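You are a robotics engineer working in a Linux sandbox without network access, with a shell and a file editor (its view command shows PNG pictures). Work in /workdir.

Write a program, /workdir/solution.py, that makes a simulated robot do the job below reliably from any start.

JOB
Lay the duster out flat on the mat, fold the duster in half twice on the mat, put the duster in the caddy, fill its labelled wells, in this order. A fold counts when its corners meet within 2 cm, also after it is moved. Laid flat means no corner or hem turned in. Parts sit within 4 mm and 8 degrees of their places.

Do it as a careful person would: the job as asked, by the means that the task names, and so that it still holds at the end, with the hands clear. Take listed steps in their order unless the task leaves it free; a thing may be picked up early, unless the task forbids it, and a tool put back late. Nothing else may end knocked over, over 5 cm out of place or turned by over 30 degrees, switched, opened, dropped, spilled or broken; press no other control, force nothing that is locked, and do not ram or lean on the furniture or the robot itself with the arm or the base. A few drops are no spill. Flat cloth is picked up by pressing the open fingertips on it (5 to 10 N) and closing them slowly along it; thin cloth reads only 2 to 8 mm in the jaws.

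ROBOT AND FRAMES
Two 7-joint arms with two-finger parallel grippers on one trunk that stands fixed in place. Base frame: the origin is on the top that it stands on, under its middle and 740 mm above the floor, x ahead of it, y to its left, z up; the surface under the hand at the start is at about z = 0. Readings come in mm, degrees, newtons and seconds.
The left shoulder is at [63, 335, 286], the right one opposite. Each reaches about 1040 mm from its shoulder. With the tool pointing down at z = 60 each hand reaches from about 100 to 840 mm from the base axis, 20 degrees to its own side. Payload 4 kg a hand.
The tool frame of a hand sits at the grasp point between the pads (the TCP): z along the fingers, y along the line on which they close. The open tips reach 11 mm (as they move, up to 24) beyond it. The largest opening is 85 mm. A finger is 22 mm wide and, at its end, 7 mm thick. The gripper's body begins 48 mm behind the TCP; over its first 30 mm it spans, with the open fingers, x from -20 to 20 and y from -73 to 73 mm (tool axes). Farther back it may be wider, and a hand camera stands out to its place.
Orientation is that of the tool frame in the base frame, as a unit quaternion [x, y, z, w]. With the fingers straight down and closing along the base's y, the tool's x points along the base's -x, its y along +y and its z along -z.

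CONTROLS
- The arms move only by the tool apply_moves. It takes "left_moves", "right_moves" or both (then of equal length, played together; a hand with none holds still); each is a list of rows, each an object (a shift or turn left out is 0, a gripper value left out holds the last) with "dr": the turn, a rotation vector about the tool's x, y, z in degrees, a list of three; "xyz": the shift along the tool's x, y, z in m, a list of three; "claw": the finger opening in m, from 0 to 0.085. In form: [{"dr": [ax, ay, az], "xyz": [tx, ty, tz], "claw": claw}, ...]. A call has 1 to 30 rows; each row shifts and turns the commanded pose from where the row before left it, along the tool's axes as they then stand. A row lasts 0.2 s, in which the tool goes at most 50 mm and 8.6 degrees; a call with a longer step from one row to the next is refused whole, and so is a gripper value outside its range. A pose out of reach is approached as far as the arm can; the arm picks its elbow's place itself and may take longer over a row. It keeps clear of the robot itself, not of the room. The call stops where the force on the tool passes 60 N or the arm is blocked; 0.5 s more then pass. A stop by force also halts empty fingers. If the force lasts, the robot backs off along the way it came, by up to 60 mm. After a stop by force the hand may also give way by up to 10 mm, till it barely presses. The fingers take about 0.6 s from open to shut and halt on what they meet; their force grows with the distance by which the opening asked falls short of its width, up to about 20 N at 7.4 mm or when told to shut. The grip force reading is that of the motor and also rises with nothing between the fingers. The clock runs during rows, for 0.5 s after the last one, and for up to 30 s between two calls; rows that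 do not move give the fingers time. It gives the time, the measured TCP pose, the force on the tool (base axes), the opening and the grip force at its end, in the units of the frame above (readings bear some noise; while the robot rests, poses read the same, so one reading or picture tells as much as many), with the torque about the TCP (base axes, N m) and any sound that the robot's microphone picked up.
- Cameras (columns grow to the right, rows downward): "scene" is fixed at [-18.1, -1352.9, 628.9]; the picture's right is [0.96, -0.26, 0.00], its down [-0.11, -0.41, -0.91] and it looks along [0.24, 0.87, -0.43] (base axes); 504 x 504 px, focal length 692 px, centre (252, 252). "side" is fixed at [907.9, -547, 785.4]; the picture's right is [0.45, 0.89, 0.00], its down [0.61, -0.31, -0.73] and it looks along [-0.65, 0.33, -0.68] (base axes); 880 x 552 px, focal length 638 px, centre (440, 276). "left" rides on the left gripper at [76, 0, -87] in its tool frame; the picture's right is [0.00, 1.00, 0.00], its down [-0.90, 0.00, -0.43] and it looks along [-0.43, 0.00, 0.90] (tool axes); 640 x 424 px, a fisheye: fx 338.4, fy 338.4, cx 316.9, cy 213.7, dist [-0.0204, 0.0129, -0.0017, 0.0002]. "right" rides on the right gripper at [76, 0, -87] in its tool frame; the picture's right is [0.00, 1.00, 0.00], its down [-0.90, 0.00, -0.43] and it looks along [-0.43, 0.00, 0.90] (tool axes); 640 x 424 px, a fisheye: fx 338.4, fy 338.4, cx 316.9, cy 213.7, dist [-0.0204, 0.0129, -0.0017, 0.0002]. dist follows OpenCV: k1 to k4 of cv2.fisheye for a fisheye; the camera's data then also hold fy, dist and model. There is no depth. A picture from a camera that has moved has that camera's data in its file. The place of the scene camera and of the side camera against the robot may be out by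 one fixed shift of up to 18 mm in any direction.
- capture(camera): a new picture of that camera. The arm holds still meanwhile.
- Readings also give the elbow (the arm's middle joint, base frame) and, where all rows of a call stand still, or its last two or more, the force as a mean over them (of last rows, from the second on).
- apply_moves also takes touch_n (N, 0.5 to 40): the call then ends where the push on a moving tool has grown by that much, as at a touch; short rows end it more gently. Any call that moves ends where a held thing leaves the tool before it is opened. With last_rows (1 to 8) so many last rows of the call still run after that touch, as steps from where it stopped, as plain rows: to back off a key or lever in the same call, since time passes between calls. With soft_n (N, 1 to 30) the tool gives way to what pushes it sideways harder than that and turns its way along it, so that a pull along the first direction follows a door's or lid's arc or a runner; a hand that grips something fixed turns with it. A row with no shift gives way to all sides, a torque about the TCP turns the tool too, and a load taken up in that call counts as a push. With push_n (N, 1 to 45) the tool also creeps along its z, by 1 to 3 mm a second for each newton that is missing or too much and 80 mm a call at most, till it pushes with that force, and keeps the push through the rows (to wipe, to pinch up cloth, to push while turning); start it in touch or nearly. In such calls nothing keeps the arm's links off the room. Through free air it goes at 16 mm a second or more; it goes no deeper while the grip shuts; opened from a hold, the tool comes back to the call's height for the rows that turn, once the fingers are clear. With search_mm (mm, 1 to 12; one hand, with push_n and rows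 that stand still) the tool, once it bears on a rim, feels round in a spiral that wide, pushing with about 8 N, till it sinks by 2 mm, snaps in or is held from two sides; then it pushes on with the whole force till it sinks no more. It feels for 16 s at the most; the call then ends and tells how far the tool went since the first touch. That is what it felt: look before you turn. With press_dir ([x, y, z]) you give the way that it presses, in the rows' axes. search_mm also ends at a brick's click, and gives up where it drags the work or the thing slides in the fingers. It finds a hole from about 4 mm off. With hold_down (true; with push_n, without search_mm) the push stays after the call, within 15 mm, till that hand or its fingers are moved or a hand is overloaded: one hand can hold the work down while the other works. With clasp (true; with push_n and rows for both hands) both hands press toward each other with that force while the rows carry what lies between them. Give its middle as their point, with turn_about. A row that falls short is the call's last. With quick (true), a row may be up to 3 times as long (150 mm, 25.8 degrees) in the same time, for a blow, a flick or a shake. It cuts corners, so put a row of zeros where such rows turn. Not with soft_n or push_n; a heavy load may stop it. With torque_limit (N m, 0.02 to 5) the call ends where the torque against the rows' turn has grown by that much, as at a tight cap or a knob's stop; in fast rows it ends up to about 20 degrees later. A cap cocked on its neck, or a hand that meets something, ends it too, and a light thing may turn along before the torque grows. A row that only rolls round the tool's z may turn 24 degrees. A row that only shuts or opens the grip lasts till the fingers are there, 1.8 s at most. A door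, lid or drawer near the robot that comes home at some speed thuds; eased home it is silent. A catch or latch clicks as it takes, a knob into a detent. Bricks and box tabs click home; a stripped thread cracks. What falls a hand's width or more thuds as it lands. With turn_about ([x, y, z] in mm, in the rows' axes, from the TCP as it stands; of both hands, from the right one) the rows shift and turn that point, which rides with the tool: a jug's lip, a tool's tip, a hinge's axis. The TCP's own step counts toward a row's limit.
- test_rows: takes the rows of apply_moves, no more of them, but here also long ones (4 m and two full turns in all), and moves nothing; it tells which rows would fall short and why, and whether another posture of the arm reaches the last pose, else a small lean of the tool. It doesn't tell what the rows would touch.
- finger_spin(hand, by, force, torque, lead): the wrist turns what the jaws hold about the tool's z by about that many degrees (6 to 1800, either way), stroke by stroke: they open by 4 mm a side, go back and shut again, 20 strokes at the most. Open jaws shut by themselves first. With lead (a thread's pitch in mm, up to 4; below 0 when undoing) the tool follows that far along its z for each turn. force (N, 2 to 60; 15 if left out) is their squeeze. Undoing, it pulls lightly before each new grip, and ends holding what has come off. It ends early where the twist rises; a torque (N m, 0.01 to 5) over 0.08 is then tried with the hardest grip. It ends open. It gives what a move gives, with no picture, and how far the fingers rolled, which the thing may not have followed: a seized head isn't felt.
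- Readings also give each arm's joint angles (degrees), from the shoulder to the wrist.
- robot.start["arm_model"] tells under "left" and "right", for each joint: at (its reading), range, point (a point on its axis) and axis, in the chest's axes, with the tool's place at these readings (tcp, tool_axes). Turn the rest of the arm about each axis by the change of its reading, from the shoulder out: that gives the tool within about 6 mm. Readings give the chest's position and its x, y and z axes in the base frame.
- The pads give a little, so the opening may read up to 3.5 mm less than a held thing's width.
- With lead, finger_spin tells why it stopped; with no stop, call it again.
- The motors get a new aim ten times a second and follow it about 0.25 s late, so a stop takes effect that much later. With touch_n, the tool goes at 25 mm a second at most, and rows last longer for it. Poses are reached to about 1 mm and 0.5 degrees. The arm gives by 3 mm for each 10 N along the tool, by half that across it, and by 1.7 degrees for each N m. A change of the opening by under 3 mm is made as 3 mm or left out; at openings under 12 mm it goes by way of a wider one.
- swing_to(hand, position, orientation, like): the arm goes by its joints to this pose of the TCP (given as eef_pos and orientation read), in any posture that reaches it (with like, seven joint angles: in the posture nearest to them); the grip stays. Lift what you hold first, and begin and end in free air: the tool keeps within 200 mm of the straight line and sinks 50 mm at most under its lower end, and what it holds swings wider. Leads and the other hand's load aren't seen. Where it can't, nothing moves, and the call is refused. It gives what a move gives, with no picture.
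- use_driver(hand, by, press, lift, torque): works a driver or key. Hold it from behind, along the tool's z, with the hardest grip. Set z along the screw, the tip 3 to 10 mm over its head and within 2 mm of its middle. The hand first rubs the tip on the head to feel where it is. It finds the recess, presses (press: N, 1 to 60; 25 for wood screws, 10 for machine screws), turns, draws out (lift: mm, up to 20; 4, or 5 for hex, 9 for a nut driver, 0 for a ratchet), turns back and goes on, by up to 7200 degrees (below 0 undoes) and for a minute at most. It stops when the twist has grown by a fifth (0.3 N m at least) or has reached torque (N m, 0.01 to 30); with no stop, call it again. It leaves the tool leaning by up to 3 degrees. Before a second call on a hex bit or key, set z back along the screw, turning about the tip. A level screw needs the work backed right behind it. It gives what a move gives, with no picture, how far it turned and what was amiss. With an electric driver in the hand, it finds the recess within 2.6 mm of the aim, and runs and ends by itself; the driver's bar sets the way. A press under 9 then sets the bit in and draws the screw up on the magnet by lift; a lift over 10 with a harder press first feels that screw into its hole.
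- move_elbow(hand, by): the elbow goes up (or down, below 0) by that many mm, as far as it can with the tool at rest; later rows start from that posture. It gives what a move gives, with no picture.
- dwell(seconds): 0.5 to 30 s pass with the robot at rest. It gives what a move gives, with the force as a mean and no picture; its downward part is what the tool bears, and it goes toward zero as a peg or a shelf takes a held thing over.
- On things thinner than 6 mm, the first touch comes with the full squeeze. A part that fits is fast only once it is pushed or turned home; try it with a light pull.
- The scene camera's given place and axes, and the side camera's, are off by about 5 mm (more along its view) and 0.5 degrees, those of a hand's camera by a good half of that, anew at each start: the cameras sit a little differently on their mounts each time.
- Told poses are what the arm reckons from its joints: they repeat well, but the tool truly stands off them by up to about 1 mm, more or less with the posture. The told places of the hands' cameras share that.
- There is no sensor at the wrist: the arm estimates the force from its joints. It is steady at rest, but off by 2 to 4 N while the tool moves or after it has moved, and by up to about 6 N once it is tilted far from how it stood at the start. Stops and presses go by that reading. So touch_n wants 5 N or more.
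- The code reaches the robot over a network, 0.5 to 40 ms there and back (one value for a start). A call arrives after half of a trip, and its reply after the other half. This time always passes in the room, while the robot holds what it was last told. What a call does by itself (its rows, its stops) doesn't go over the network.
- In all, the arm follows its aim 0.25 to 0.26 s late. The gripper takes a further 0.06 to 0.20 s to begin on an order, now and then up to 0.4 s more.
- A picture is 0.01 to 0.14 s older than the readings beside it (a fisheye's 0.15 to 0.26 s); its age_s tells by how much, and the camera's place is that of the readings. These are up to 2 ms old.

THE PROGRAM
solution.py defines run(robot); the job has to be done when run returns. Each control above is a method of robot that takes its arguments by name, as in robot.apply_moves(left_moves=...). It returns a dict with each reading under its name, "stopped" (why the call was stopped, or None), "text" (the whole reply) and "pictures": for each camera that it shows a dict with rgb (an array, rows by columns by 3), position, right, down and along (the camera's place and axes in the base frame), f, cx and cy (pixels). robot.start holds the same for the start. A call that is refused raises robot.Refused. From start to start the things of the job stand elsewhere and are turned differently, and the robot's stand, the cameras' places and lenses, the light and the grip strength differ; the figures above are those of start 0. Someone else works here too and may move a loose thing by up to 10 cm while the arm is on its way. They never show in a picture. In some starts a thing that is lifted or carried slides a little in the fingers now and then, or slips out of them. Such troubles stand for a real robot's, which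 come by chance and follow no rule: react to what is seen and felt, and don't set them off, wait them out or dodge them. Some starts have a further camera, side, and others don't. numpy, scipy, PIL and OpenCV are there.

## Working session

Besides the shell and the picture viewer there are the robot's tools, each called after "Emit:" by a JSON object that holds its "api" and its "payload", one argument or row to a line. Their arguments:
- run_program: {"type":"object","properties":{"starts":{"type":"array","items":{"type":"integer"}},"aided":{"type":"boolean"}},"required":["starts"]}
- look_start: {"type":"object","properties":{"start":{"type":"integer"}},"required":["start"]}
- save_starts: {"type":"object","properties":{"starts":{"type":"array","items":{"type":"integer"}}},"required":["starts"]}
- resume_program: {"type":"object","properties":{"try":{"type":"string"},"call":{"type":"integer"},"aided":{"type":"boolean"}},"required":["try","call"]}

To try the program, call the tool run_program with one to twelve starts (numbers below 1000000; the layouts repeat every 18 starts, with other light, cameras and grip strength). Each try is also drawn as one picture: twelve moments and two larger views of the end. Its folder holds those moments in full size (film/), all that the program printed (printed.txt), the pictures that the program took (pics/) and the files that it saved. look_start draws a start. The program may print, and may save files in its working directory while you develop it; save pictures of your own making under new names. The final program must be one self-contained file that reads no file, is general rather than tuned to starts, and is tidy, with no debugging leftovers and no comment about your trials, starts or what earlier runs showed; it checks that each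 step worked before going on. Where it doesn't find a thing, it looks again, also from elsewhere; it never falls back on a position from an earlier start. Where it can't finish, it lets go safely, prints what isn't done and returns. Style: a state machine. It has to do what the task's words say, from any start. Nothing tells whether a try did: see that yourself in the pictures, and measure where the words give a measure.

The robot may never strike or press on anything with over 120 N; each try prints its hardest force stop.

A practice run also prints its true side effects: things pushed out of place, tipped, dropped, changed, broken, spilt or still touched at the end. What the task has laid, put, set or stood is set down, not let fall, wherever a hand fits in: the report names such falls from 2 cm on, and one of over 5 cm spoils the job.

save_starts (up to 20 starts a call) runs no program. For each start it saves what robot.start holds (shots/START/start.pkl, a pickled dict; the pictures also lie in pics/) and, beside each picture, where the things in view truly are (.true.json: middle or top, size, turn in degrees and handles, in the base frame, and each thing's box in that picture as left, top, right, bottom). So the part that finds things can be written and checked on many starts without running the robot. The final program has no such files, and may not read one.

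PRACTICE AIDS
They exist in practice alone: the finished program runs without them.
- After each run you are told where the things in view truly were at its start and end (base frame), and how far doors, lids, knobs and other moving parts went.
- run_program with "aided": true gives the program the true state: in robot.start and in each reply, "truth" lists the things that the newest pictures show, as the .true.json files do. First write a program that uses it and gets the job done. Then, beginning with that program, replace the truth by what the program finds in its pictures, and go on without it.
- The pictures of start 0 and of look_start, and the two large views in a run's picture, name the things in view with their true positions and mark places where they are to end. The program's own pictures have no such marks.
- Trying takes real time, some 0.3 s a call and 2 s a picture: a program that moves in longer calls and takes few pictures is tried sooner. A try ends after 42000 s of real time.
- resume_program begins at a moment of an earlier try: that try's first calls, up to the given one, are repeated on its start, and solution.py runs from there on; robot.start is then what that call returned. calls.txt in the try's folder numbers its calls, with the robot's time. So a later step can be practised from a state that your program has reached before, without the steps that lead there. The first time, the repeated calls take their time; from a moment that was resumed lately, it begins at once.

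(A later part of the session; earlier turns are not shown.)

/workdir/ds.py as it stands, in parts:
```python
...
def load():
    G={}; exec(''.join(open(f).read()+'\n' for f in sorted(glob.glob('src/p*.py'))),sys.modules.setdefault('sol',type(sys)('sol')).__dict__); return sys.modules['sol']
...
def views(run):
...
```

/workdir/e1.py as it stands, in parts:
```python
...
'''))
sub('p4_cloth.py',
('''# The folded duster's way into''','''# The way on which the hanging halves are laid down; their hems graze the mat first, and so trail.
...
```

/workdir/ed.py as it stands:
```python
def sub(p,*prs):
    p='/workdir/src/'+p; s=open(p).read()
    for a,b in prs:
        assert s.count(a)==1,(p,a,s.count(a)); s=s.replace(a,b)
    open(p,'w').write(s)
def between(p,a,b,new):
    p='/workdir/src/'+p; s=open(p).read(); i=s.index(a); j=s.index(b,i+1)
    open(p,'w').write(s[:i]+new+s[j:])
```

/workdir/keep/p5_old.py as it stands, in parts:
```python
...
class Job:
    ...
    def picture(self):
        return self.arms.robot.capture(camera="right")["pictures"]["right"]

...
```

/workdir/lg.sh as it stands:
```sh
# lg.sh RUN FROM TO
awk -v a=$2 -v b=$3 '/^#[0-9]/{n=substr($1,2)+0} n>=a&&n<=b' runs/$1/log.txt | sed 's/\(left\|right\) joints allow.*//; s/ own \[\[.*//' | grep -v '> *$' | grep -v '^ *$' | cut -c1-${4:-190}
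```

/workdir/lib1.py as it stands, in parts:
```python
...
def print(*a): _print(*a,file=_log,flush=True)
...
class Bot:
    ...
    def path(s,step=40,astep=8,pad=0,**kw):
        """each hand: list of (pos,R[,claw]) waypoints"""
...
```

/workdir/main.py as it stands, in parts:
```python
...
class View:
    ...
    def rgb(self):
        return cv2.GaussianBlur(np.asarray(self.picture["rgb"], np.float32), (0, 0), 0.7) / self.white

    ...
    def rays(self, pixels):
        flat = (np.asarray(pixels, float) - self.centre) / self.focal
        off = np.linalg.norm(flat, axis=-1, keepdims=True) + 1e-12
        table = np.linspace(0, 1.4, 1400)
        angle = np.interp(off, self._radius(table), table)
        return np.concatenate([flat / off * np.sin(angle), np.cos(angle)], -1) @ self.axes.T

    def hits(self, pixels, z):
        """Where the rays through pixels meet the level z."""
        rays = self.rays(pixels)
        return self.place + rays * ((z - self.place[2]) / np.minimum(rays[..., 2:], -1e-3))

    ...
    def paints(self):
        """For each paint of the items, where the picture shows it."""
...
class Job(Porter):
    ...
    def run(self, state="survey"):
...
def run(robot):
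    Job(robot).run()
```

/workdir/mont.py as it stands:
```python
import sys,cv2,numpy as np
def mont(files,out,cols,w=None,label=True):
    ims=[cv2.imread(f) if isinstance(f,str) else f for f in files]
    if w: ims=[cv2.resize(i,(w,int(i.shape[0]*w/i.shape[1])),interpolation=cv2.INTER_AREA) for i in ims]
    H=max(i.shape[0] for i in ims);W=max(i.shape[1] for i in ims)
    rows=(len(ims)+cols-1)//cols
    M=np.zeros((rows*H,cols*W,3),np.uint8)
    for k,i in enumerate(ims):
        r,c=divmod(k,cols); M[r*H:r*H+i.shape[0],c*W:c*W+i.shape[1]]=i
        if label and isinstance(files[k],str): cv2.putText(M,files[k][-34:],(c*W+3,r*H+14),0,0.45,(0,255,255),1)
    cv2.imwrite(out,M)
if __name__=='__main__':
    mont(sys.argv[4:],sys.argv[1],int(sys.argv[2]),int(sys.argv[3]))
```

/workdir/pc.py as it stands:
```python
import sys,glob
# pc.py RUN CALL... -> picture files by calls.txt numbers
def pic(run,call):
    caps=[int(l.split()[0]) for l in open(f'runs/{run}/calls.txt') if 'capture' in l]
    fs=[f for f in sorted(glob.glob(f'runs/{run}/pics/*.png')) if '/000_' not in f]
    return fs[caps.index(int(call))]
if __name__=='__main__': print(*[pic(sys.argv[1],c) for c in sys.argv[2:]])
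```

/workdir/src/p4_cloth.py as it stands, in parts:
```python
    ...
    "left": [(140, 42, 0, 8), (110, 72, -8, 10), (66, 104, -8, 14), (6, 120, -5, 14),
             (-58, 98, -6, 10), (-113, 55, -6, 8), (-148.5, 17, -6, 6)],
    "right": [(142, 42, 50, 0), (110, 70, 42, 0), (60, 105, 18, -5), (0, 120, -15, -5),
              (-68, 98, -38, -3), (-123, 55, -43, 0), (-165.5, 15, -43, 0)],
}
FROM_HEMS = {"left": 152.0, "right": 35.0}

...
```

```bash
cd /workdir && cat sp.py; cat > pool.py <<'E'
import re,glob,numpy as np,itertools,io,contextlib,ast,pickle
with contextlib.redirect_stdout(io.StringIO()): import c189
def grab(run):
    try: L=open(run+'/log.txt').read().split('\n')
    except: return
    st='';mat=tray=None;last=None;n=0
    for l in L:
        m=re.search(r'own (\[\[.*?\]\])',l)
        if m: last=np.array(ast.literal_eval(m[1]),float)
        if l.startswith('== put_in'): mat=last;n+=1
        if l.startswith('== fill') and tray is None and mat is not None: tray=last
    if tray is None or n!=1: return
    d=pickle.load(open(sorted(glob.glob(run+'/state_*.pkl'))[-1],'rb'))[2][0]
    a=np.radians(d['caddy'][2]['heading']-90); M=np.array([[np.cos(a),np.sin(a)],[-np.sin(a),np.cos(a)]])
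    return mat[:3,:2]-mat[3,:2],(tray[:3,:2]-tray[3,:2])@M.T
np.set_printoptions(precision=1,suppress=True,linewidth=200)
G={}
for n in range(160,200):
    r=[x for x in map(grab,sorted(glob.glob(f'runs/{n}_start*'))) if x]
    if len(r)>2:
        r=np.array(r); G[n]=r
        f=lambda x:(x[:,1]+x[:,2]-x[:,0])/2
        print(n,len(r),'mat',f(r[:,0]).mean(0),f(r[:,0]).std(0),'tray',f(r[:,1]).mean(0),f(r[:,1]).std(0),'move',(f(r[:,1])-f(r[:,0])).mean(0),(f(r[:,1])-f(r[:,0])).std(0))
R=np.vstack([c189.R,G[186][:,1]])
if __name__=='__main__':
  for du in range(0,6):
    row=[]
    for dv in range(-1,5):
        P=np.concatenate([R+np.array([[0,0],[du,dv],[du,dv]]),np.zeros((len(R),1,2))],1)
        d=np.linalg.norm(P[:,:,None]-P[:,None],axis=-1).max((1,2))
        row.append(f'{d.mean():.1f}/{d.max():.0f}/{np.mean(1/(1+np.exp(-(d-19.5)/1.5)))*100:.1f}')
    print(du,*row)
E
python pool.py
```

```text
import sys,re,numpy as np,itertools
D={119:[[460.0, -318.0, 5.0], [462.0, -323.0, 9.0], [458.0, -330.0, 11.0], [455.0, -326.0, 5.0]],
120:[[479.0, -332.0, 7.0], [480.0, -329.0, 8.0], [476.0, -336.0, 12.0], [479.0, -344.0, 5.0]],
121:[[460.0, -348.0, 6.0], [463.0, -352.0, 8.0], [459.0, -359.0, 10.0], [454.0, -358.0, 5.0]],
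122:[[439.0, -376.0, 7.0], [440.0, -385.0, 9.0], [434.0, -397.0, 11.0], [436.0, -389.0, 5.0]],
123:[[401.0, -397.0, 6.0], [404.0, -406.0, 8.0], [405.0, -409.0, 10.0], [397.0, -405.0, 5.0]],
124:[[467.0, -318.0, 7.0], [465.0, -323.0, 10.0], [456.0, -335.0, 14.0], [469.0, -328.0, 5.0]],
125:[[430.0, -368.0, 7.0], [426.0, -371.0, 8.0], [419.0, -373.0, 12.0], [424.0, -378.0, 5.0]],
126:[[412.0, -347.0, 7.0], [409.0, -352.0, 8.0], [407.0, -358.0, 11.0], [407.0, -356.0, 5.0]],
127:[[394.0, -356.0, 7.0], [395.0, -359.0, 8.0], [390.0, -365.0, 11.0], [390.0, -369.0, 5.0]],
128:[[389.0, -410.0, 5.0], [384.0, -410.0, 12.0], [379.0, -418.0, 11.0], [369.0, -422.0, 17.0]],
129:[[412.0, -385.0, 7.0], [417.0, -390.0, 8.0], [414.0, -399.0, 11.0], [414.0, -394.0, 5.0]],
130:[[419.0, -393.0, 6.0], [424.0, -401.0, 8.0], [413.0, -410.0, 11.0], [415.0, -404.0, 5.0]]}
H={119:52,120:49,121:41,122:50,123:41,124:54,125:26,126:47,127:42,128:44,129:67,130:34}
for k,c in D.items():
    c=np.array(c); a=np.radians(-H[k]); R=np.array([[np.cos(a),-np.sin(a),0],[np.sin(a),np.cos(a),0],[0,0,1]])
    print(k,{'ABCD'[i]+'ABCD'[j]:round(float(np.linalg.norm(c[i]-c[j]))) for i,j in itertools.combinations(range(4),2)}, np.round((c[1:]-c[0])@R.T)[:,:2].astype(int).tolist())
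161 10 mat [-3.5 -4.2] [3.6 3.5] tray [-1.1 -0.8] [3.1 4.5] move [2.4 3.3] [1.1 3.4]
165 12 mat [-2.1 -4.5] [3.  5.1] tray [1.6 0.9] [3.1 5.2] move [3.7 5.3] [2.7 4.2]
167 10 mat [-3.4 -4.5] [2.9 6.1] tray [ 0.3 -0.6] [4.1 6.6] move [3.7 3.9] [1.8 2.7]
177 12 mat [-3.1 -2.8] [1.8 2.1] tray [1.5 3.2] [2.  2.4] move [4.5 6. ] [1.7 2.2]
186 12 mat [-4.6 -4.2] [2.2 3.1] tray [-1.  -1.9] [2.8 4.3] move [3.6 2.3] [0.9 3.7]
0 13.8/22/8.8 13.5/22/8.0 13.1/21/7.4 12.9/22/7.0 12.8/22/6.7 12.9/23/6.7
1 13.6/21/7.4 13.2/21/6.7 12.9/20/6.2 12.7/21/5.9 12.7/21/5.8 12.9/22/5.9
2 13.4/20/6.4 13.0/20/5.7 12.8/19/5.3 12.8/20/5.1 12.8/20/5.2 13.0/21/5.6
3 13.3/20/6.0 13.1/19/5.3 12.9/18/4.9 12.9/19/4.9 13.0/20/5.3 13.1/21/6.1
4 13.4/20/6.1 13.2/20/5.5 13.1/19/5.2 13.2/19/5.5 13.3/20/6.3 13.5/21/7.4
5 13.7/21/7.0 13.5/21/6.5 13.5/20/6.6 13.6/20/7.2 13.7/20/8.2 14.0/21/9.6
```

```bash
cd /workdir && python - <<'E'
import subprocess
from pc import pic
fs=[]
for r in ('189_start146','189_start152','189_start153'):
    L=[l.split() for l in open(f'runs/{r}/calls.txt')]
    caps=[int(l[0]) for l in L if 'capture' in l]
    # fold 2 pattern: c, c+2, c+10, c+12
    for c in caps:
        if c+2 in caps and any(c+k in caps and c+k+2 in caps or c+k in caps and c+k+3 in caps for k in(10,11)) and not any(c+k in caps for k in range(3,10)):
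            i=caps.index(c); print(r,caps[i-2:i+5]); fs+=[pic(r,caps[i+k]) for k in(0,2,4)]; break
subprocess.run(['python','mont.py','a.png','3','560']+fs)
E
```

```text
189_start146 [104, 110, 115, 117, 125, 128, 137]
189_start152 [188, 195, 200, 202, 210, 212, 221]
189_start153 [7, 9, 12, 14, 22, 24, 26]
```

View /workdir/a.png

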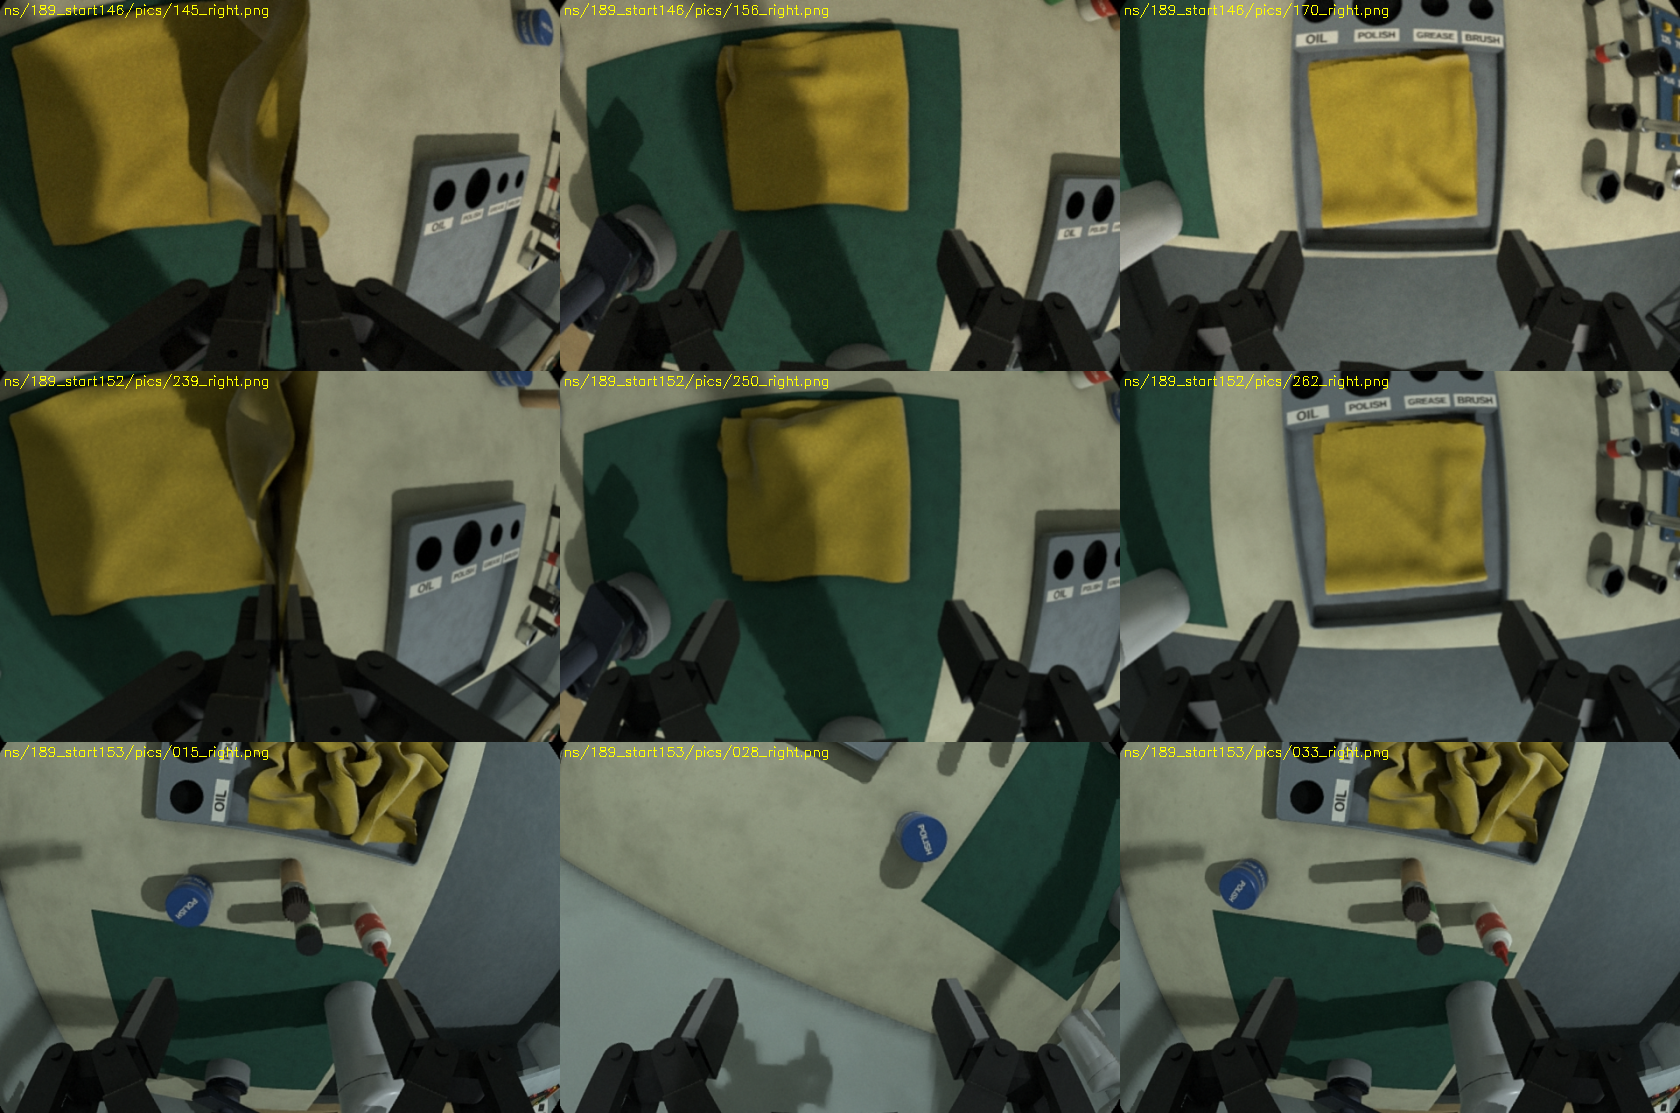

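```bash
cd /workdir && diff keep/src_177/p4_cloth.py src/p4_cloth.py | grep -A3 -B3 "148\|FROM_HEMS\|165" ; python - <<'E'
from ed import *
sub('p4_cloth.py',('(-148.5, 17','(-146.5, 17'),('(-165.5, 15','(-163.5, 15'),('"right": 35.0}','"right": 36.2}'))
E
cat b3.sh f18.py; sh b3.sh
```

```text
104c108
<              (-58, 98, -6, 10), (-113, 55, -6, 8), (-145.5, 17, -6, 6)],
---
>              (-58, 98, -6, 10), (-113, 55, -6, 8), (-148.5, 17, -6, 6)],
106c110
<               (-68, 98, -38, -3), (-123, 55, -43, 0), (-162.5, 15, -43, 0)],
---
>               (-68, 98, -38, -3), (-123, 55, -43, 0), (-165.5, 15, -43, 0)],
108c112
< FROM_HEMS = {"left": 153.5, "right": 36.5}
---
> FROM_HEMS = {"left": 152.0, "right": 35.0}
python build.py dev - && sed -i 's/^STOP=None; FIRST=None; NOREC=True/STOP="fill"; FIRST=None; NOREC=False/; s/if nm==STOP or/if nm in(STOP,"lay_anew") or/' solution.py
import re,glob,sys,os,numpy as np
for d in sorted(sum((glob.glob(f'runs/{a}_*') for a in sys.argv[1:]),[])):
    if not os.path.exists(d+'/log.txt'): continue
    st=''; c=None; out=[]; g={'l':85,'r':85}; t=0; tp=0; F={}; P={}; after=0
    for l in open(d+'/log.txt'):
        if l.startswith('!!') and st=='fold_once': out.append('ABORT |')
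        if l.startswith('=='):
            if st=='fold_once' and l.split()[1] in('align','fold_twice'):
                e=(c[0]-c[3])[:2]; out.append(str(e.tolist())+'***'*int(np.hypot(*e)>18)); break
            st=l.split()[1]
        m=re.search(r'own (\[\[.*\]\]) D (\S+)',l)
        if m: c=np.array(eval(m[1]))
        m=re.match(r'#\d+ t=(\S+) \w+ (\w) \[(.*?)\] F=\[(.*?)\] gap=(\S+)',l)
        if m:
            h=m[2]; p=np.array(m[3].split(),float); f=np.array(m[4].split(),float)
            if float(m[1])!=t: tp,t=t,float(m[1])
            if st=='fold_once' and h=='l' and after: out.append('g'+m[5]); after=0
            if st=='fold_once' and h=='l' and g[h]>20>float(m[5]):
                mid=(c[0]+c[3])/2
                out.append(f'{t-tp:.0f}s F0={F[h][2]:.0f} F={f[2]:.0f} z{p[2]:.1f} o{p[0]-mid[0]:.0f},{p[1]-mid[1]:.1f}'); after=1
            g[h]=float(m[5]); F[h]=f
    if out: print(d[5:].replace('start',''),*out)
```

Emit:
{"api": "run_program", "payload": {
  "starts": [147,152,146,138,133,151],
  "aided": true
}}

```text
start 147: the program ran to its end; ended at 283 s after 145 calls; force stops 0; side effects: none; picture: runs/190_start147/film.png
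truly, at the start (base frame, mm): duster middle [456.0, -515.0, 17.0], its own corners [[326.0, -582.0, 12.0], [513.0, -657.0, 5.0], [578.0, -510.0, 5.0], [387.0, -388.0, 5.0]], 35% lying open; mat top [110.0, -103.0, 2.0], turned 45.0 degrees; caddy top [454.0, -515.0, 4.0], turned 67.0 degrees; caddy middle [469.0, -479.0, 13.0], turned -23.0 degrees; tool oil dropper middle [194.0, -448.0, 54.0], turned -1.0 degrees; polish tin middle [360.0, -206.0, 24.0], turned 28.0 degrees; grease stick middle [229.0, -393.0, 40.0], turned -55.0 degrees; round brush middle [353.0, -293.0, 53.0], turned -21.0 degrees; deep twenty-four socket middle [584.0, -682.0, 33.0], turned -57.0 degrees; short thirty-two socket middle [524.0, -744.0, 19.0], turned 151.0 degrees; spark plug socket middle [641.0, -624.0, 32.0], turned -66.0 degrees; tall socket extension middle [638.0, -740.0, 63.0], turned -75.0 degrees; deep eighteen socket middle [576.0, -797.0, 33.0], turned 165.0 degrees; deep twenty-seven socket middle [698.0, -679.0, 33.0], turned -60.0 degrees; drive adaptor middle [705.0, -565.0, 20.0], turned -58.0 degrees; short twenty-four socket middle [756.0, -619.0, 19.0], turned 175.0 degrees
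truly, at the end (base frame, mm): duster middle [453.0, -512.0, 9.0], its own corners [[413.0, -393.0, 7.0], [415.0, -394.0, 8.0], [414.0, -403.0, 11.0], [414.0, -400.0, 5.0]], 26% lying open; mat top [110.0, -103.0, 2.0], turned 45.0 degrees; caddy top [454.0, -515.0, 4.0], turned 67.0 degrees; caddy middle [469.0, -479.0, 13.0], turned -23.0 degrees; tool oil dropper middle [597.0, -145.0, 54.0], turned -31.0 degrees; polish tin middle [718.0, -330.0, 23.0], turned 28.0 degrees; grease stick middle [647.0, -196.0, 40.0], turned 30.0 degrees; round brush middle [699.0, -247.0, 53.0], turned -21.0 degrees; deep twenty-four socket middle [584.0, -682.0, 33.0], turned -57.0 degrees; spark plug socket middle [641.0, -624.0, 32.0], turned -66.0 degrees; short thirty-two socket middle [524.0, -744.0, 19.0], turned 151.0 degrees; tall socket extension middle [638.0, -740.0, 63.0], turned -75.0 degrees; drive adaptor middle [705.0, -565.0, 20.0], turned -58.0 degrees; deep eighteen socket middle [576.0, -797.0, 33.0], turned 165.0 degrees; deep twenty-seven socket middle [698.0, -679.0, 33.0], turned -60.0 degrees; short twenty-four socket middle [756.0, -619.0, 19.0], turned 175.0 degrees
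The job is done.

start 152: the program ran to its end; ended at 1075 s after 543 calls; force stops 0; side effects: none; picture: runs/190_start152/film.png
truly, at the start (base frame, mm): duster middle [383.0, -504.0, 17.0], its own corners [[239.0, -529.0, 12.0], [396.0, -656.0, 5.0], [501.0, -534.0, 5.0], [354.0, -361.0, 5.0]], 35% lying open; mat top [110.0, -103.0, 2.0], turned 45.0 degrees; caddy top [381.0, -503.0, 4.0], turned 50.0 degrees; caddy middle [406.0, -473.0, 13.0], turned -40.0 degrees; tool oil dropper middle [200.0, -438.0, 54.0], turned -49.0 degrees; polish tin middle [222.0, -360.0, 23.0], turned 78.0 degrees; grease stick middle [164.0, -401.0, 40.0], turned -56.0 degrees; round brush middle [326.0, -264.0, 53.0], turned -43.0 degrees; deep twenty-four socket middle [585.0, -682.0, 33.0], turned -57.0 degrees; short thirty-two socket middle [524.0, -744.0, 19.0], turned 151.0 degrees; spark plug socket middle [641.0, -623.0, 32.0], turned -66.0 degrees; tall socket extension middle [639.0, -740.0, 63.0], turned -75.0 degrees; deep eighteen socket middle [576.0, -797.0, 33.0], turned 165.0 degrees; deep twenty-seven socket middle [699.0, -679.0, 33.0], turned -60.0 degrees; drive adaptor middle [705.0, -565.0, 20.0], turned -58.0 degrees; short twenty-four socket middle [756.0, -619.0, 19.0], turned 175.0 degrees
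truly, at the end (base frame, mm): duster middle [383.0, -504.0, 17.0], its own corners [[239.0, -529.0, 12.0], [396.0, -656.0, 5.0], [501.0, -534.0, 5.0], [354.0, -361.0, 5.0]], 35% lying open; mat top [110.0, -103.0, 2.0], turned 45.0 degrees; caddy top [381.0, -503.0, 4.0], turned 50.0 degrees; caddy middle [406.0, -473.0, 13.0], turned -40.0 degrees; tool oil dropper middle [200.0, -438.0, 54.0], turned -49.0 degrees; polish tin middle [453.0, -269.0, 23.0], turned 84.0 degrees; grease stick middle [164.0, -401.0, 40.0], turned -56.0 degrees; round brush middle [715.0, -335.0, 53.0], turned -33.0 degrees
park: a move was stopped: stopped in row 16 (right hand): the held thing left the tool; the commanded pose is now the measured one
park: the polish is not as it was
park: the polish is not as it was
park: the polish is not as it was
park: the polish is not as it was
park: the polish is not as it was
park: the polish is not as it was
park: the polish is not as it was
park: the polish is not as it was
park: the polish is not as it was
park: the polish is not as it was
park: the polish is not as it was
park: the polish is not as it was
park: the polish is not as it was
park: the polish is not as it was
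park: the polish is not as it was
park: the polish is not as it was
park: the polish is not as it was
park: the polish is not as it was
park: the polish is not as it was
park: the polish is not as it was
park: the polish is not as it was
park: the polish is not as it was
park: the polish is not as it was
park: the polish is not as it was
park: the polish is not as it was
park: the polish is not as it was
park: the polish is not as it was
park: the polish is not as it was
park: the polish is not as it was
park: the polish is not as it was
park: the polish is not as it was
park: the polish is not as it was
park: the polish is not as it was
park: the polish is not as it was
park: the polish is not as it was
park: the polish is not as it was
park: the polish is not as it was
park: the polish is not as it was
Not done: lay the duster flat, fold it once, fold it again, put it in the caddy, put the oil in its well, put the polish in its well, put the grease in its well, put the brush in its well.

start 146: the program ran to its end; ended at 270 s after 139 calls; force stops 0; side effects: none; picture: runs/190_start146/film.png
truly, at the start (base frame, mm): duster middle [370.0, -532.0, 17.0], its own corners [[224.0, -544.0, 12.0], [368.0, -685.0, 5.0], [484.0, -574.0, 5.0], [354.0, -388.0, 5.0]], 35% lying open; mat top [110.0, -103.0, 2.0], turned 45.0 degrees; caddy top [368.0, -531.0, 4.0], turned 44.0 degrees; caddy middle [395.0, -504.0, 13.0], turned -46.0 degrees; tool oil dropper middle [241.0, -413.0, 54.0], turned 10.0 degrees; polish tin middle [388.0, -253.0, 23.0], turned 132.0 degrees; grease stick middle [215.0, -357.0, 40.0], turned 127.0 degrees; round brush middle [288.0, -325.0, 53.0], turned -67.0 degrees; short thirty-two socket middle [524.0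, -744.0, 19.0], turned 151.0 degrees; deep twenty-four socket middle [584.0, -682.0, 33.0], turned -57.0 degrees; tall socket extension middle [638.0, -740.0, 63.0], turned -75.0 degrees; spark plug socket middle [641.0, -624.0, 32.0], turned -66.0 degrees; deep eighteen socket middle [576.0, -797.0, 33.0], turned 165.0 degrees; deep twenty-seven socket middle [698.0, -679.0, 33.0], turned -60.0 degrees; drive adaptor middle [705.0, -565.0, 20.0], turned -58.0 degrees; short twenty-four socket middle [756.0, -619.0, 19.0], turned 175.0 degrees
truly, at the end (base frame, mm): duster middle [368.0, -529.0, 9.0], its own corners [[376.0, -404.0, 7.0], [380.0, -406.0, 8.0], [376.0, -413.0, 10.0], [374.0, -411.0, 5.0]], 26% lying open; mat top [110.0, -103.0, 2.0], turned 45.0 degrees; caddy top [367.0, -531.0, 4.0], turned 44.0 degrees; caddy middle [395.0, -503.0, 13.0], turned -46.0 degrees; tool oil dropper middle [645.0, -200.0, 54.0], turned 10.0 degrees; polish tin middle [713.0, -337.0, 23.0], turned 132.0 degrees; grease stick middle [593.0, -150.0, 40.0], turned -113.0 degrees; round brush middle [695.0, -251.0, 53.0], turned -82.0 degrees; deep twenty-four socket middle [584.0, -682.0, 33.0], turned -57.0 degrees; short thirty-two socket middle [524.0, -744.0, 19.0], turned 151.0 degrees; spark plug socket middle [641.0, -624.0, 32.0], turned -66.0 degrees; tall socket extension middle [638.0, -740.0, 63.0], turned -75.0 degrees; deep eighteen socket middle [576.0, -797.0, 33.0], turned 165.0 degrees; drive adaptor middle [705.0, -565.0, 20.0], turned -58.0 degrees; deep twenty-seven socket middle [698.0, -679.0, 33.0], turned -60.0 degrees
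The job is done.

start 138: the program ran to its end; ended at 270 s after 138 calls; force stops 0; side effects: none; picture: runs/190_start138/film.png
truly, at the start (base frame, mm): duster middle [470.0, -455.0, 17.0], its own corners [[325.0, -478.0, 12.0], [479.0, -608.0, 5.0], [587.0, -488.0, 5.0], [443.0, -312.0, 5.0]], 35% lying open; mat top [110.0, -103.0, 2.0], turned 45.0 degrees; caddy top [468.0, -454.0, 4.0], turned 49.0 degrees; caddy middle [493.0, -425.0, 13.0], turned -41.0 degrees; tool oil dropper middle [431.0, -216.0, 54.0], turned -153.0 degrees; polish tin middle [358.0, -268.0, 23.0], turned -32.0 degrees; grease stick middle [248.0, -443.0, 40.0], turned -13.0 degrees; round brush middle [284.0, -373.0, 53.0], turned -13.0 degrees; deep twenty-four socket middle [584.0, -682.0, 33.0], turned -57.0 degrees; spark plug socket middle [641.0, -624.0, 32.0], turned -66.0 degrees; short thirty-two socket middle [524.0, -744.0, 19.0], turned 151.0 degrees; tall socket extension middle [638.0, -740.0, 63.0], turned -75.0 degrees; drive adaptor middle [705.0, -565.0, 20.0], turned -58.0 degrees; deep twenty-seven socket middle [698.0, -679.0, 33.0], turned -60.0 degrees; deep eighteen socket middle [576.0, -797.0, 33.0], turned 165.0 degrees
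truly, at the end (base frame, mm): duster middle [473.0, -445.0, 9.0], its own corners [[468.0, -319.0, 7.0], [463.0, -321.0, 8.0], [461.0, -324.0, 10.0], [464.0, -332.0, 5.0]], 27% lying open; mat top [110.0, -103.0, 2.0], turned 45.0 degrees; caddy top [468.0, -454.0, 4.0], turned 49.0 degrees; caddy middle [493.0, -425.0, 13.0], turned -41.0 degrees; tool oil dropper middle [714.0, -329.0, 54.0], turned -153.0 degrees; polish tin middle [679.0, -260.0, 23.0], turned -62.0 degrees; grease stick middle [579.0, -125.0, 40.0], turned 3.0 degrees; round brush middle [629.0, -176.0, 53.0], turned -12.0 degrees; spark plug socket middle [641.0, -624.0, 32.0], turned -66.0 degrees; deep twenty-four socket middle [584.0, -682.0, 33.0], turned -57.0 degrees; drive adaptor middle [705.0, -565.0, 20.0], turned -58.0 degrees; short thirty-two socket middle [524.0, -744.0, 19.0], turned 151.0 degrees; tall socket extension middle [638.0, -740.0, 63.0], turned -75.0 degrees; deep twenty-seven socket middle [698.0, -679.0, 33.0], turned -60.0 degrees; short twenty-four socket middle [756.0, -619.0, 19.0], turned 175.0 degrees; deep eighteen socket middle [576.0, -797.0, 33.0], turned 165.0 degrees
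The job is done.

start 133: the program ran to its end; ended at 341 s after 173 calls; force stops 0; side effects: none; picture: runs/190_start133/film.png
truly, at the start (base frame, mm): duster middle [437.0, -494.0, 17.0], its own corners [[291.0, -505.0, 12.0], [434.0, -647.0, 5.0], [551.0, -537.0, 5.0], [423.0, -349.0, 5.0]], 35% lying open; mat top [110.0, -103.0, 2.0], turned 45.0 degrees; caddy top [435.0, -493.0, 4.0], turned 44.0 degrees; caddy middle [463.0, -466.0, 13.0], turned -46.0 degrees; tool oil dropper middle [218.0, -432.0, 54.0], turned 139.0 degrees; polish tin middle [372.0, -196.0, 24.0], turned -146.0 degrees; grease stick middle [393.0, -261.0, 40.0], turned 37.0 degrees; round brush middle [272.0, -324.0, 53.0], turned -59.0 degrees; deep twenty-four socket middle [584.0, -682.0, 33.0], turned -57.0 degrees; short thirty-two socket middle [524.0, -744.0, 19.0], turned 151.0 degrees; spark plug socket middle [641.0, -624.0, 32.0], turned -66.0 degrees
truly, at the end (base frame, mm): duster middle [437.0, -489.0, 9.0], its own corners [[446.0, -363.0, 7.0], [448.0, -365.0, 9.0], [446.0, -373.0, 11.0], [442.0, -371.0, 5.0]], 26% lying open; mat top [110.0, -103.0, 2.0], turned 45.0 degrees; caddy top [435.0, -493.0, 4.0], turned 44.0 degrees; caddy middle [463.0, -466.0, 13.0], turned -46.0 degrees; tool oil dropper middle [594.0, -144.0, 54.0], turned -70.0 degrees; polish tin middle [711.0, -331.0, 23.0], turned -143.0 degrees; grease stick middle [694.0, -246.0, 40.0], turned 37.0 degrees; round brush middle [644.0, -195.0, 53.0], turned -74.0 degrees; deep twenty-four socket middle [584.0, -682.0, 33.0], turned -57.0 degrees; spark plug socket middle [641.0, -624.0, 32.0], turned -66.0 degrees; short thirty-two socket middle [524.0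, -744.0, 19.0], turned 151.0 degrees; drive adaptor middle [705.0, -565.0, 20.0], turned -58.0 degrees; tall socket extension middle [638.0, -740.0, 63.0], turned -75.0 degrees; deep eighteen socket middle [576.0, -797.0, 33.0], turned 165.0 degrees; deep twenty-seven socket middle [698.0, -679.0, 33.0], turned -60.0 degrees; short twenty-four socket middle [756.0, -619.0, 19.0], turned 175.0 degrees
fold_once: the duster does not rise evenly
The job is done.

start 151: the program ran to its end; ended at 294 s after 149 calls; force stops 0; side effects: none; picture: runs/190_start151/film.png
truly, at the start (base frame, mm): duster middle [437.0, -494.0, 17.0], its own corners [[291.0, -505.0, 12.0], [434.0, -647.0, 5.0], [551.0, -537.0, 5.0], [423.0, -349.0, 5.0]], 35% lying open; mat top [110.0, -103.0, 2.0], turned 45.0 degrees; caddy top [435.0, -493.0, 4.0], turned 44.0 degrees; caddy middle [463.0, -466.0, 13.0], turned -46.0 degrees; tool oil dropper middle [218.0, -432.0, 54.0], turned 139.0 degrees; polish tin middle [372.0, -196.0, 24.0], turned -146.0 degrees; grease stick middle [393.0, -261.0, 40.0], turned 37.0 degrees; round brush middle [272.0, -324.0, 53.0], turned -59.0 degrees; deep twenty-four socket middle [585.0, -682.0, 33.0], turned -57.0 degrees; spark plug socket middle [641.0, -623.0, 32.0], turned -66.0 degrees; short thirty-two socket middle [524.0, -744.0, 19.0], turned 151.0 degrees
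truly, at the end (base frame, mm): duster middle [436.0, -492.0, 9.0], its own corners [[448.0, -367.0, 7.0], [449.0, -368.0, 8.0], [442.0, -375.0, 11.0], [444.0, -374.0, 5.0]], 26% lying open; mat top [110.0, -103.0, 2.0], turned 45.0 degrees; caddy top [433.0, -491.0, 4.0], turned 44.0 degrees; caddy middle [461.0, -464.0, 13.0], turned -46.0 degrees; tool oil dropper middle [595.0, -144.0, 54.0], turned -70.0 degrees; polish tin middle [714.0, -331.0, 23.0], turned -146.0 degrees; grease stick middle [698.0, -247.0, 40.0], turned 37.0 degrees; round brush middle [647.0, -196.0, 53.0], turned -74.0 degrees; deep twenty-four socket middle [585.0, -682.0, 33.0], turned -57.0 degrees; spark plug socket middle [641.0, -623.0, 32.0], turned -66.0 degrees; short thirty-two socket middle [524.0, -744.0, 19.0], turned 151.0 degrees; drive adaptor middle [705.0, -565.0, 20.0], turned -58.0 degrees; tall socket extension middle [639.0, -740.0, 63.0], turned -75.0 degrees; deep eighteen socket middle [576.0, -797.0, 33.0], turned 165.0 degrees; deep twenty-seven socket middle [699.0, -679.0, 33.0], turned -60.0 degrees; short twenty-four socket middle [756.0, -619.0, 19.0], turned 175.0 degrees
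The job is done.
```

```bash
cd /workdir && python res.py 190; python f18.py 190
```

```text
190_start133 wells 0 <fold_once#88 the duster does not rise evenly> mat A[-16, 61] [[0,-2,1],[3,3,4],[8,6,-2]] 11/11 end [[0,3,2],[7,8,4],[9,3,-2]] 10/11
190_start138 wells 0 mat A[-19, 62] [[6,-5,1],[5,-3,2],[11,6,-2]] 12/13 end [[5,-2,1],[8,-2,3],[12,6,-2]] 14/14
190_start146 wells 0 mat A[-8, 57] [[-3,2,1],[2,3,3],[6,10,-1]] 12/12 end [[-2,4,1],[6,6,3],[6,3,-2]] 9/9
190_start147 wells 0 mat A[-9, 62] [[-1,-3,2],[3,0,5],[5,9,-2]] 13/13 end [[-1,2,1],[6,8,4],[4,6,-2]] 10/11
190_start151 wells 0 mat A[-13, 61] [[-2,-2,1],[5,-5,3],[9,5,-2]] 13/13 end [[0,1,1],[10,1,4],[7,2,-2]] 10/11
190_start152 wells 0 <park#29 row 16 (right hand): the held thing left the> <park#47 the polish is not as it was> end [[-21,201,-7],[-182,189,-7],[-200,-37,-7]] 298/298
190_133 9s F0=-0 F=5 z27.7 o30,3.0 g2.4 ABORT | 8s F0=0 F=5 z27.6 o29,3.9 g2.4 [-7, -8]
190_138 8s F0=0 F=7 z27.5 o29,1.5 g2.3 [-12, -7]
190_146 4s F0=-1 F=5 z27.5 o32,-0.1 g2.3 [-5, -9]
190_147 4s F0=0 F=8 z27.8 o27,0.8 g2.3 [-5, -8]
190_151 9s F0=-1 F=8 z27.7 o28,-0.7 g2.3 [-7, -5]
```

```bash
cd /workdir && sed -i 's/"left": 152.0, "right": 36.2/"left": 153.0, "right": 36.0/' src/p4_cloth.py && sh lg.sh 190_start152 34 62 | grep -v " ap l \| 35 \| 30 \| 26 " | cut -c1-120 | head -50; python mont.py a.png 3 520 $(python - <<'E'
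from ds import *
V,view=views('190_start152')
print(*[o['file'] for o in V if o['call']>38][:6])
E
)
```

```text
#36 capture right
   held 52 [16.5  0.  43.8] was [16.1 -0.  44. ] tilt -0.6
#37 t=63.9 ap r [347.  160.6  68. ] F=[-0.6 -0.   0.6] gap=0.0 J=[  4  47 -31  95  36  66  12] stopped in row 16 (right 
!! TROUBLE a move was stopped: stopped in row 16 (right hand): the held thing left the tool; the commanded pose is now t
== recover after call 37 rt=68 cpu=8
#38 t=65.2 ap r [346.9 160.5  67.9] F=[-0.7 -0.1  0.1] gap=22.0 J=[  3  48 -31  94  36  66  12] 
#40 t=71.5 ap r [379.9 218.6 280.2] F=[ 0.6  1.4 -0.7] gap=84.8 J=[  10   24    0   81   -5   73 -115] 
#41 capture right
      true polish tin [359.9 125.2  23. ] tilt 0
#42 t=76.1 ap r [221.3   1.3 367.4] F=[0.3 1.3 0.3] gap=84.8 J=[ 12 -22   3 113  -7  78  36] 
#43 capture right
#44 t=79.2 ap r [384.6 -19.2 263.9] F=[-0.8  0.2  0.7] gap=84.8 J=[ -8   9   7 105  -4  73 -19] 
#45 capture right
   standing 52 [359.4 127.6   0. ] 0 0.79
   lying 52 [384.  144.3  26. ] -146 0.57
#46 t=85.8 ap r [281.  -28.3 399. ] F=[ 0.4  0.4 -0.2] gap=84.8 J=[  5 -19  11 106  -7  85  51] 
#47 capture right
   cloth [[394, -211], [594, -188], [554, 6], [358, -8]] sides [201.4 197.9 196.3 206.3] area 0.32 blunt [15.6 17.  57.6
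== park after call 47 rt=89 cpu=12
#48 t=88.3 ap r [352.3 172.8 154.1] F=[-0.3  0.6 -0.5] gap=84.8 J=[ 15  27   2 102  -1  52  42] 
#49 capture right
   standing 52 [360.3 121.3   0. ] 0 0.48
!! TROUBLE the polish is not as it was
== recover after call 49 rt=91 cpu=12
#50 t=89.3 ap r [352.4 172.5 154.6] F=[-0.4  0.6 -0.7] gap=84.8 J=[ 15  27   2 102  -1  51  42] 
#51 t=90.2 ap r [352.6 173.  185.1] F=[-0.4  0.1 -0.8] gap=84.8 J=[ 15  24   2 100  -1  56  41] 
#53 capture right
#54 t=99.5 ap r [220.5   1.4 368.2] F=[ 0.  -0.4 -0.1] gap=84.8 J=[ 57 -27  24 114   8  78  11] 
#55 capture right
#56 t=102.6 ap r [384.9 -19.2 264.3] F=[ 0.1 -0.4  0.2] gap=84.8 J=[ 29  12  51 106 -11  74 -10] 
#57 t=105.6 sw r [384.8 -19.5 264.7] F=[ 0.   0.  -0.1] gap=84.8 J=[-12   9   2 105  -3  73 -20] 
#58 capture right
   standing 52 [359.4 127.7   0. ] 0 0.8
   lying 52 [383.4 144.8  26. ] -147 0.59
#59 t=112.1 ap r [280.6 -27.9 397.5] F=[-0.1 -0.8  0.4] gap=84.8 J=[ -2 -19   7 106  -8  84  54] 
#60 capture right
   cloth [[393, -211], [594, -187], [553, 6], [358, -8]] sides [202.3 197.2 195.7 206. ] area 0.316 blunt [14.2 16.4 57.
== park after call 60 rt=112 cpu=16
#61 t=114.6 ap r [353.6 171.7 154.5] F=[-0.6  0.4 -1. ] gap=84.8 J=[ 10  27  -4 102   2  52  38] 
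#62 capture right
   standing 52 [360.3 121.5   0. ] 0 0.51
!! TROUBLE the polish is not as it was
== recover after call 62 rt=114 cpu=16
```

View /workdir/a.png

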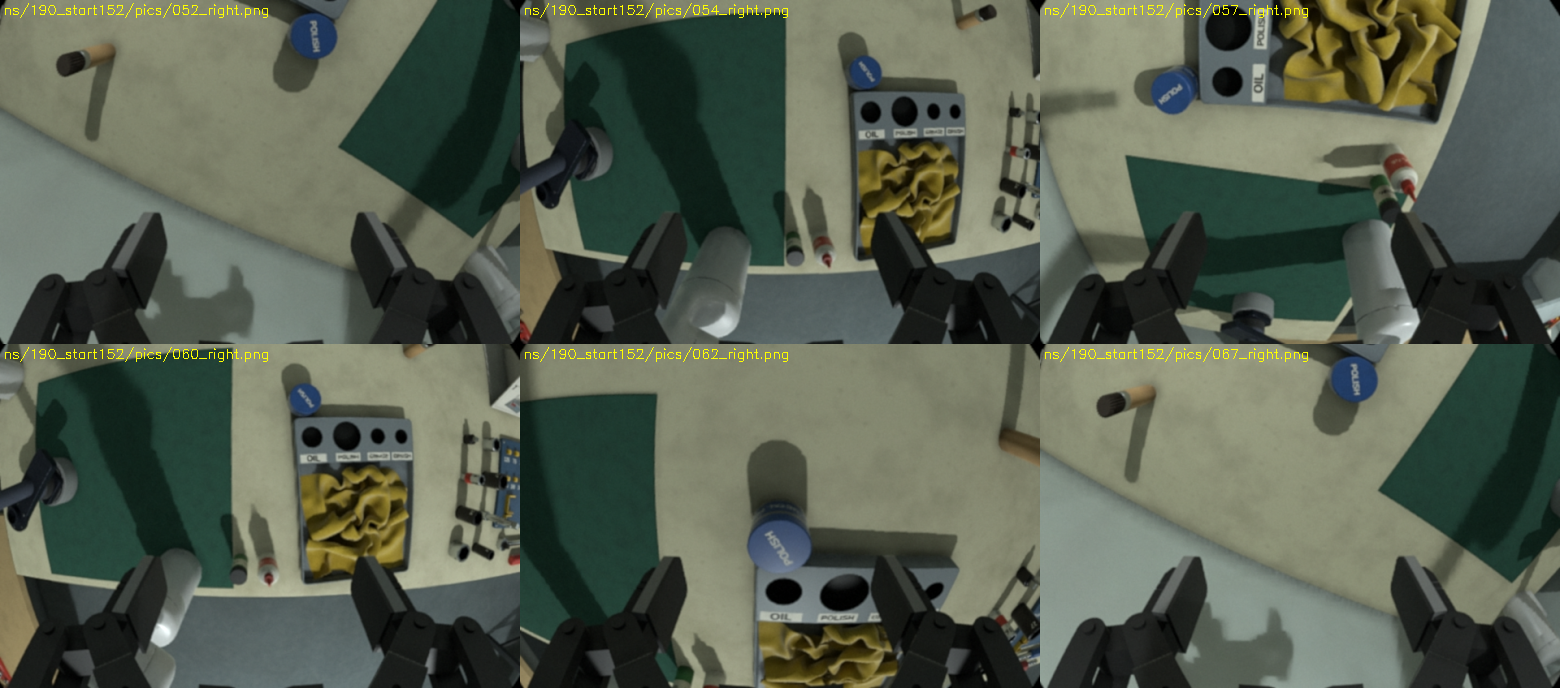

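```bash
cd /workdir && python - <<'E'
from ds import *
import cv2
np.set_printoptions(precision=2,suppress=True,linewidth=200)
V,view=views('190_start152')
o=[o for o in V if o['call']==49][0]; v=view(o)
for y in range(196,284,8): print(y,v.rgb[y,305],v.rgb[y,338],round(float(v.paints['blue'][y,305]),1))
print('caddy',v.rgb[290,360],v.rgb[275,420],v.rgb[380,290])
r,g,b=np.moveaxis(v.rgb,-1,0)
new=(b>1.5*g)&(b>1.9*r)&(b>0.22)|(b-g>0.25)&(b>1.35*r)
im=np.hstack([v.picture['rgb'][150:424,220:460,::-1]]+[np.dstack([m[150:424,220:460]*255]*3) for m in(v.paints['blue'],new*1.0)]).astype(np.uint8)
cv2.imwrite('a.png',im)
E
ls *.py | tr '\n' ' ' | tail -c 500; grep -l tin_match *.py
```

```text
196 [0.14 0.18 0.24] [0.27 0.28 0.29] 0.0
204 [0.14 0.19 0.29] [0.31 0.34 0.41] 0.8
212 [0.16 0.22 0.34] [0.3  0.34 0.4 ] 0.6
220 [0.29 0.39 0.66] [0.21 0.29 0.48] 1.0
228 [0.37 0.46 0.78] [0.38 0.48 0.81] 0.9
236 [0.69 0.73 0.91] [0.41 0.51 0.83] 0.0
244 [0.46 0.55 0.84] [0.45 0.54 0.87] 0.2
252 [0.48 0.57 0.9 ] [0.5  0.58 0.88] 0.0
260 [0.52 0.6  0.93] [0.55 0.62 0.92] 0.0
268 [0.59 0.66 0.97] [0.61 0.68 0.98] 0.0
276 [0.63 0.71 1.01] [0.66 0.73 1.03] 0.0
caddy [0.71 0.77 0.93] [0.34 0.38 0.44] [0.6  0.63 0.76]
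.py l4.py lib0.py lib1.py m9.py main.py mont.py off.py orth.py pc.py pic.py pn.py pool.py pv.py res.py scn.py sd.py solution.py sp.py st.py summ.py t1.py t10.py t11.py t12.py t13.py t14.py t2.py t20.py t21.py t22.py t23.py t24.py t25.py t26.py t27.py t28.py t3.py t30.py t31.py t32.py t4.py t5.py t6.py t7.py t8.py t9.py tab.py tens.py tl.py tri.py vis.py x1.py x10.py x11.py x12.py x13.py x14.py x15.py x16.py x17.py x18.py x19.py x2.py x20.py x21.py x3.py x4.py x5.py x6.py x7.py x8.py x9.py xx.py e1.py
main.py
solution.py
t31.py
t32.py
```

View /workdir/a.png

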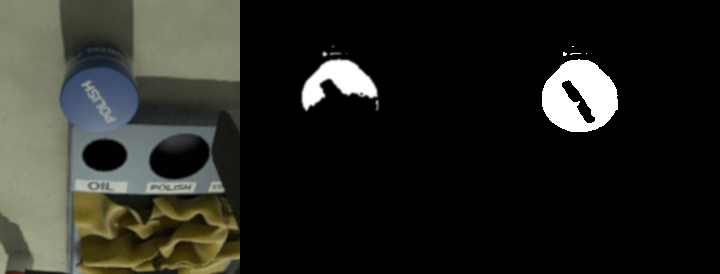

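```bash
cd /workdir && cat > t33.py <<'E'
from ds import *
from multiprocessing import Pool
def one(run):
    try: V,view=views(run)
    except Exception: return []
    out=[]
    for o in V[:90]:
        if 'polish' not in o['T'] or o['st'] not in('survey','recover','park','fill','check'): continue
        try: v=view(o)
        except Exception: continue
        r,g,b=np.moveaxis(v.rgb,-1,0)
        old=(b>1.5*g)&(b>1.9*r)&(b>0.22)
        row=[]
        for m in (old,old|(b-g>0.25)&(b>1.42*r)):
            px=np.argwhere(m)[:,::-1]
            d=np.linalg.norm(np.cross(v.rays(px),o['T']['polish'][0]-v.place),axis=-1) if len(px) else np.zeros(0)
            h=v.hits(px,26) if len(px) else np.zeros((0,3))
            row+=[(d<40).sum(),((d>45)&(h[:,0]<690)&(h[:,0]>-30)&(h[:,1]>-230)&(h[:,1]<440)).sum()]
        out.append((run,o['call'],*row))
    return out
runs=[os.path.basename(r) for n in(161,165,167,177,186,190) for r in glob.glob(f'runs/{n}_start*')]
with Pool(4) as p: R=sum(p.map(one,runs),[])
A=np.array([r[2:] for r in R]); print(len(R),A.mean(0))
print('false',[(R[i][0],R[i][1],*map(int,A[i,[1,3]])) for i in np.argsort(A[:,1]-A[:,3])[:5]])
print('gain',[(R[i][0],R[i][1],*map(int,A[i,[0,2]])) for i in np.argsort((A[:,0]+50)/(A[:,2]+50)) if '152' not in R[i][0]][:5])
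E
python t33.py
```

```text
2257 [2.62160035e+03 4.43066017e-04 2.91984803e+03 4.43066017e-04]
false [('161_start70', 1, 0, 0), ('161_start70', 3, 0, 0), ('161_start70', 5, 0, 0), ('161_start70', 7, 0, 0), ('161_start70', 9, 0, 0)]
gain [('161_start77', 35, 1440, 6729), ('165_start85', 36, 1343, 5943), ('161_start71', 34, 1188, 4941), ('161_start77', 33, 1847, 6853), ('177_start113', 35, 1825, 6559)]
```

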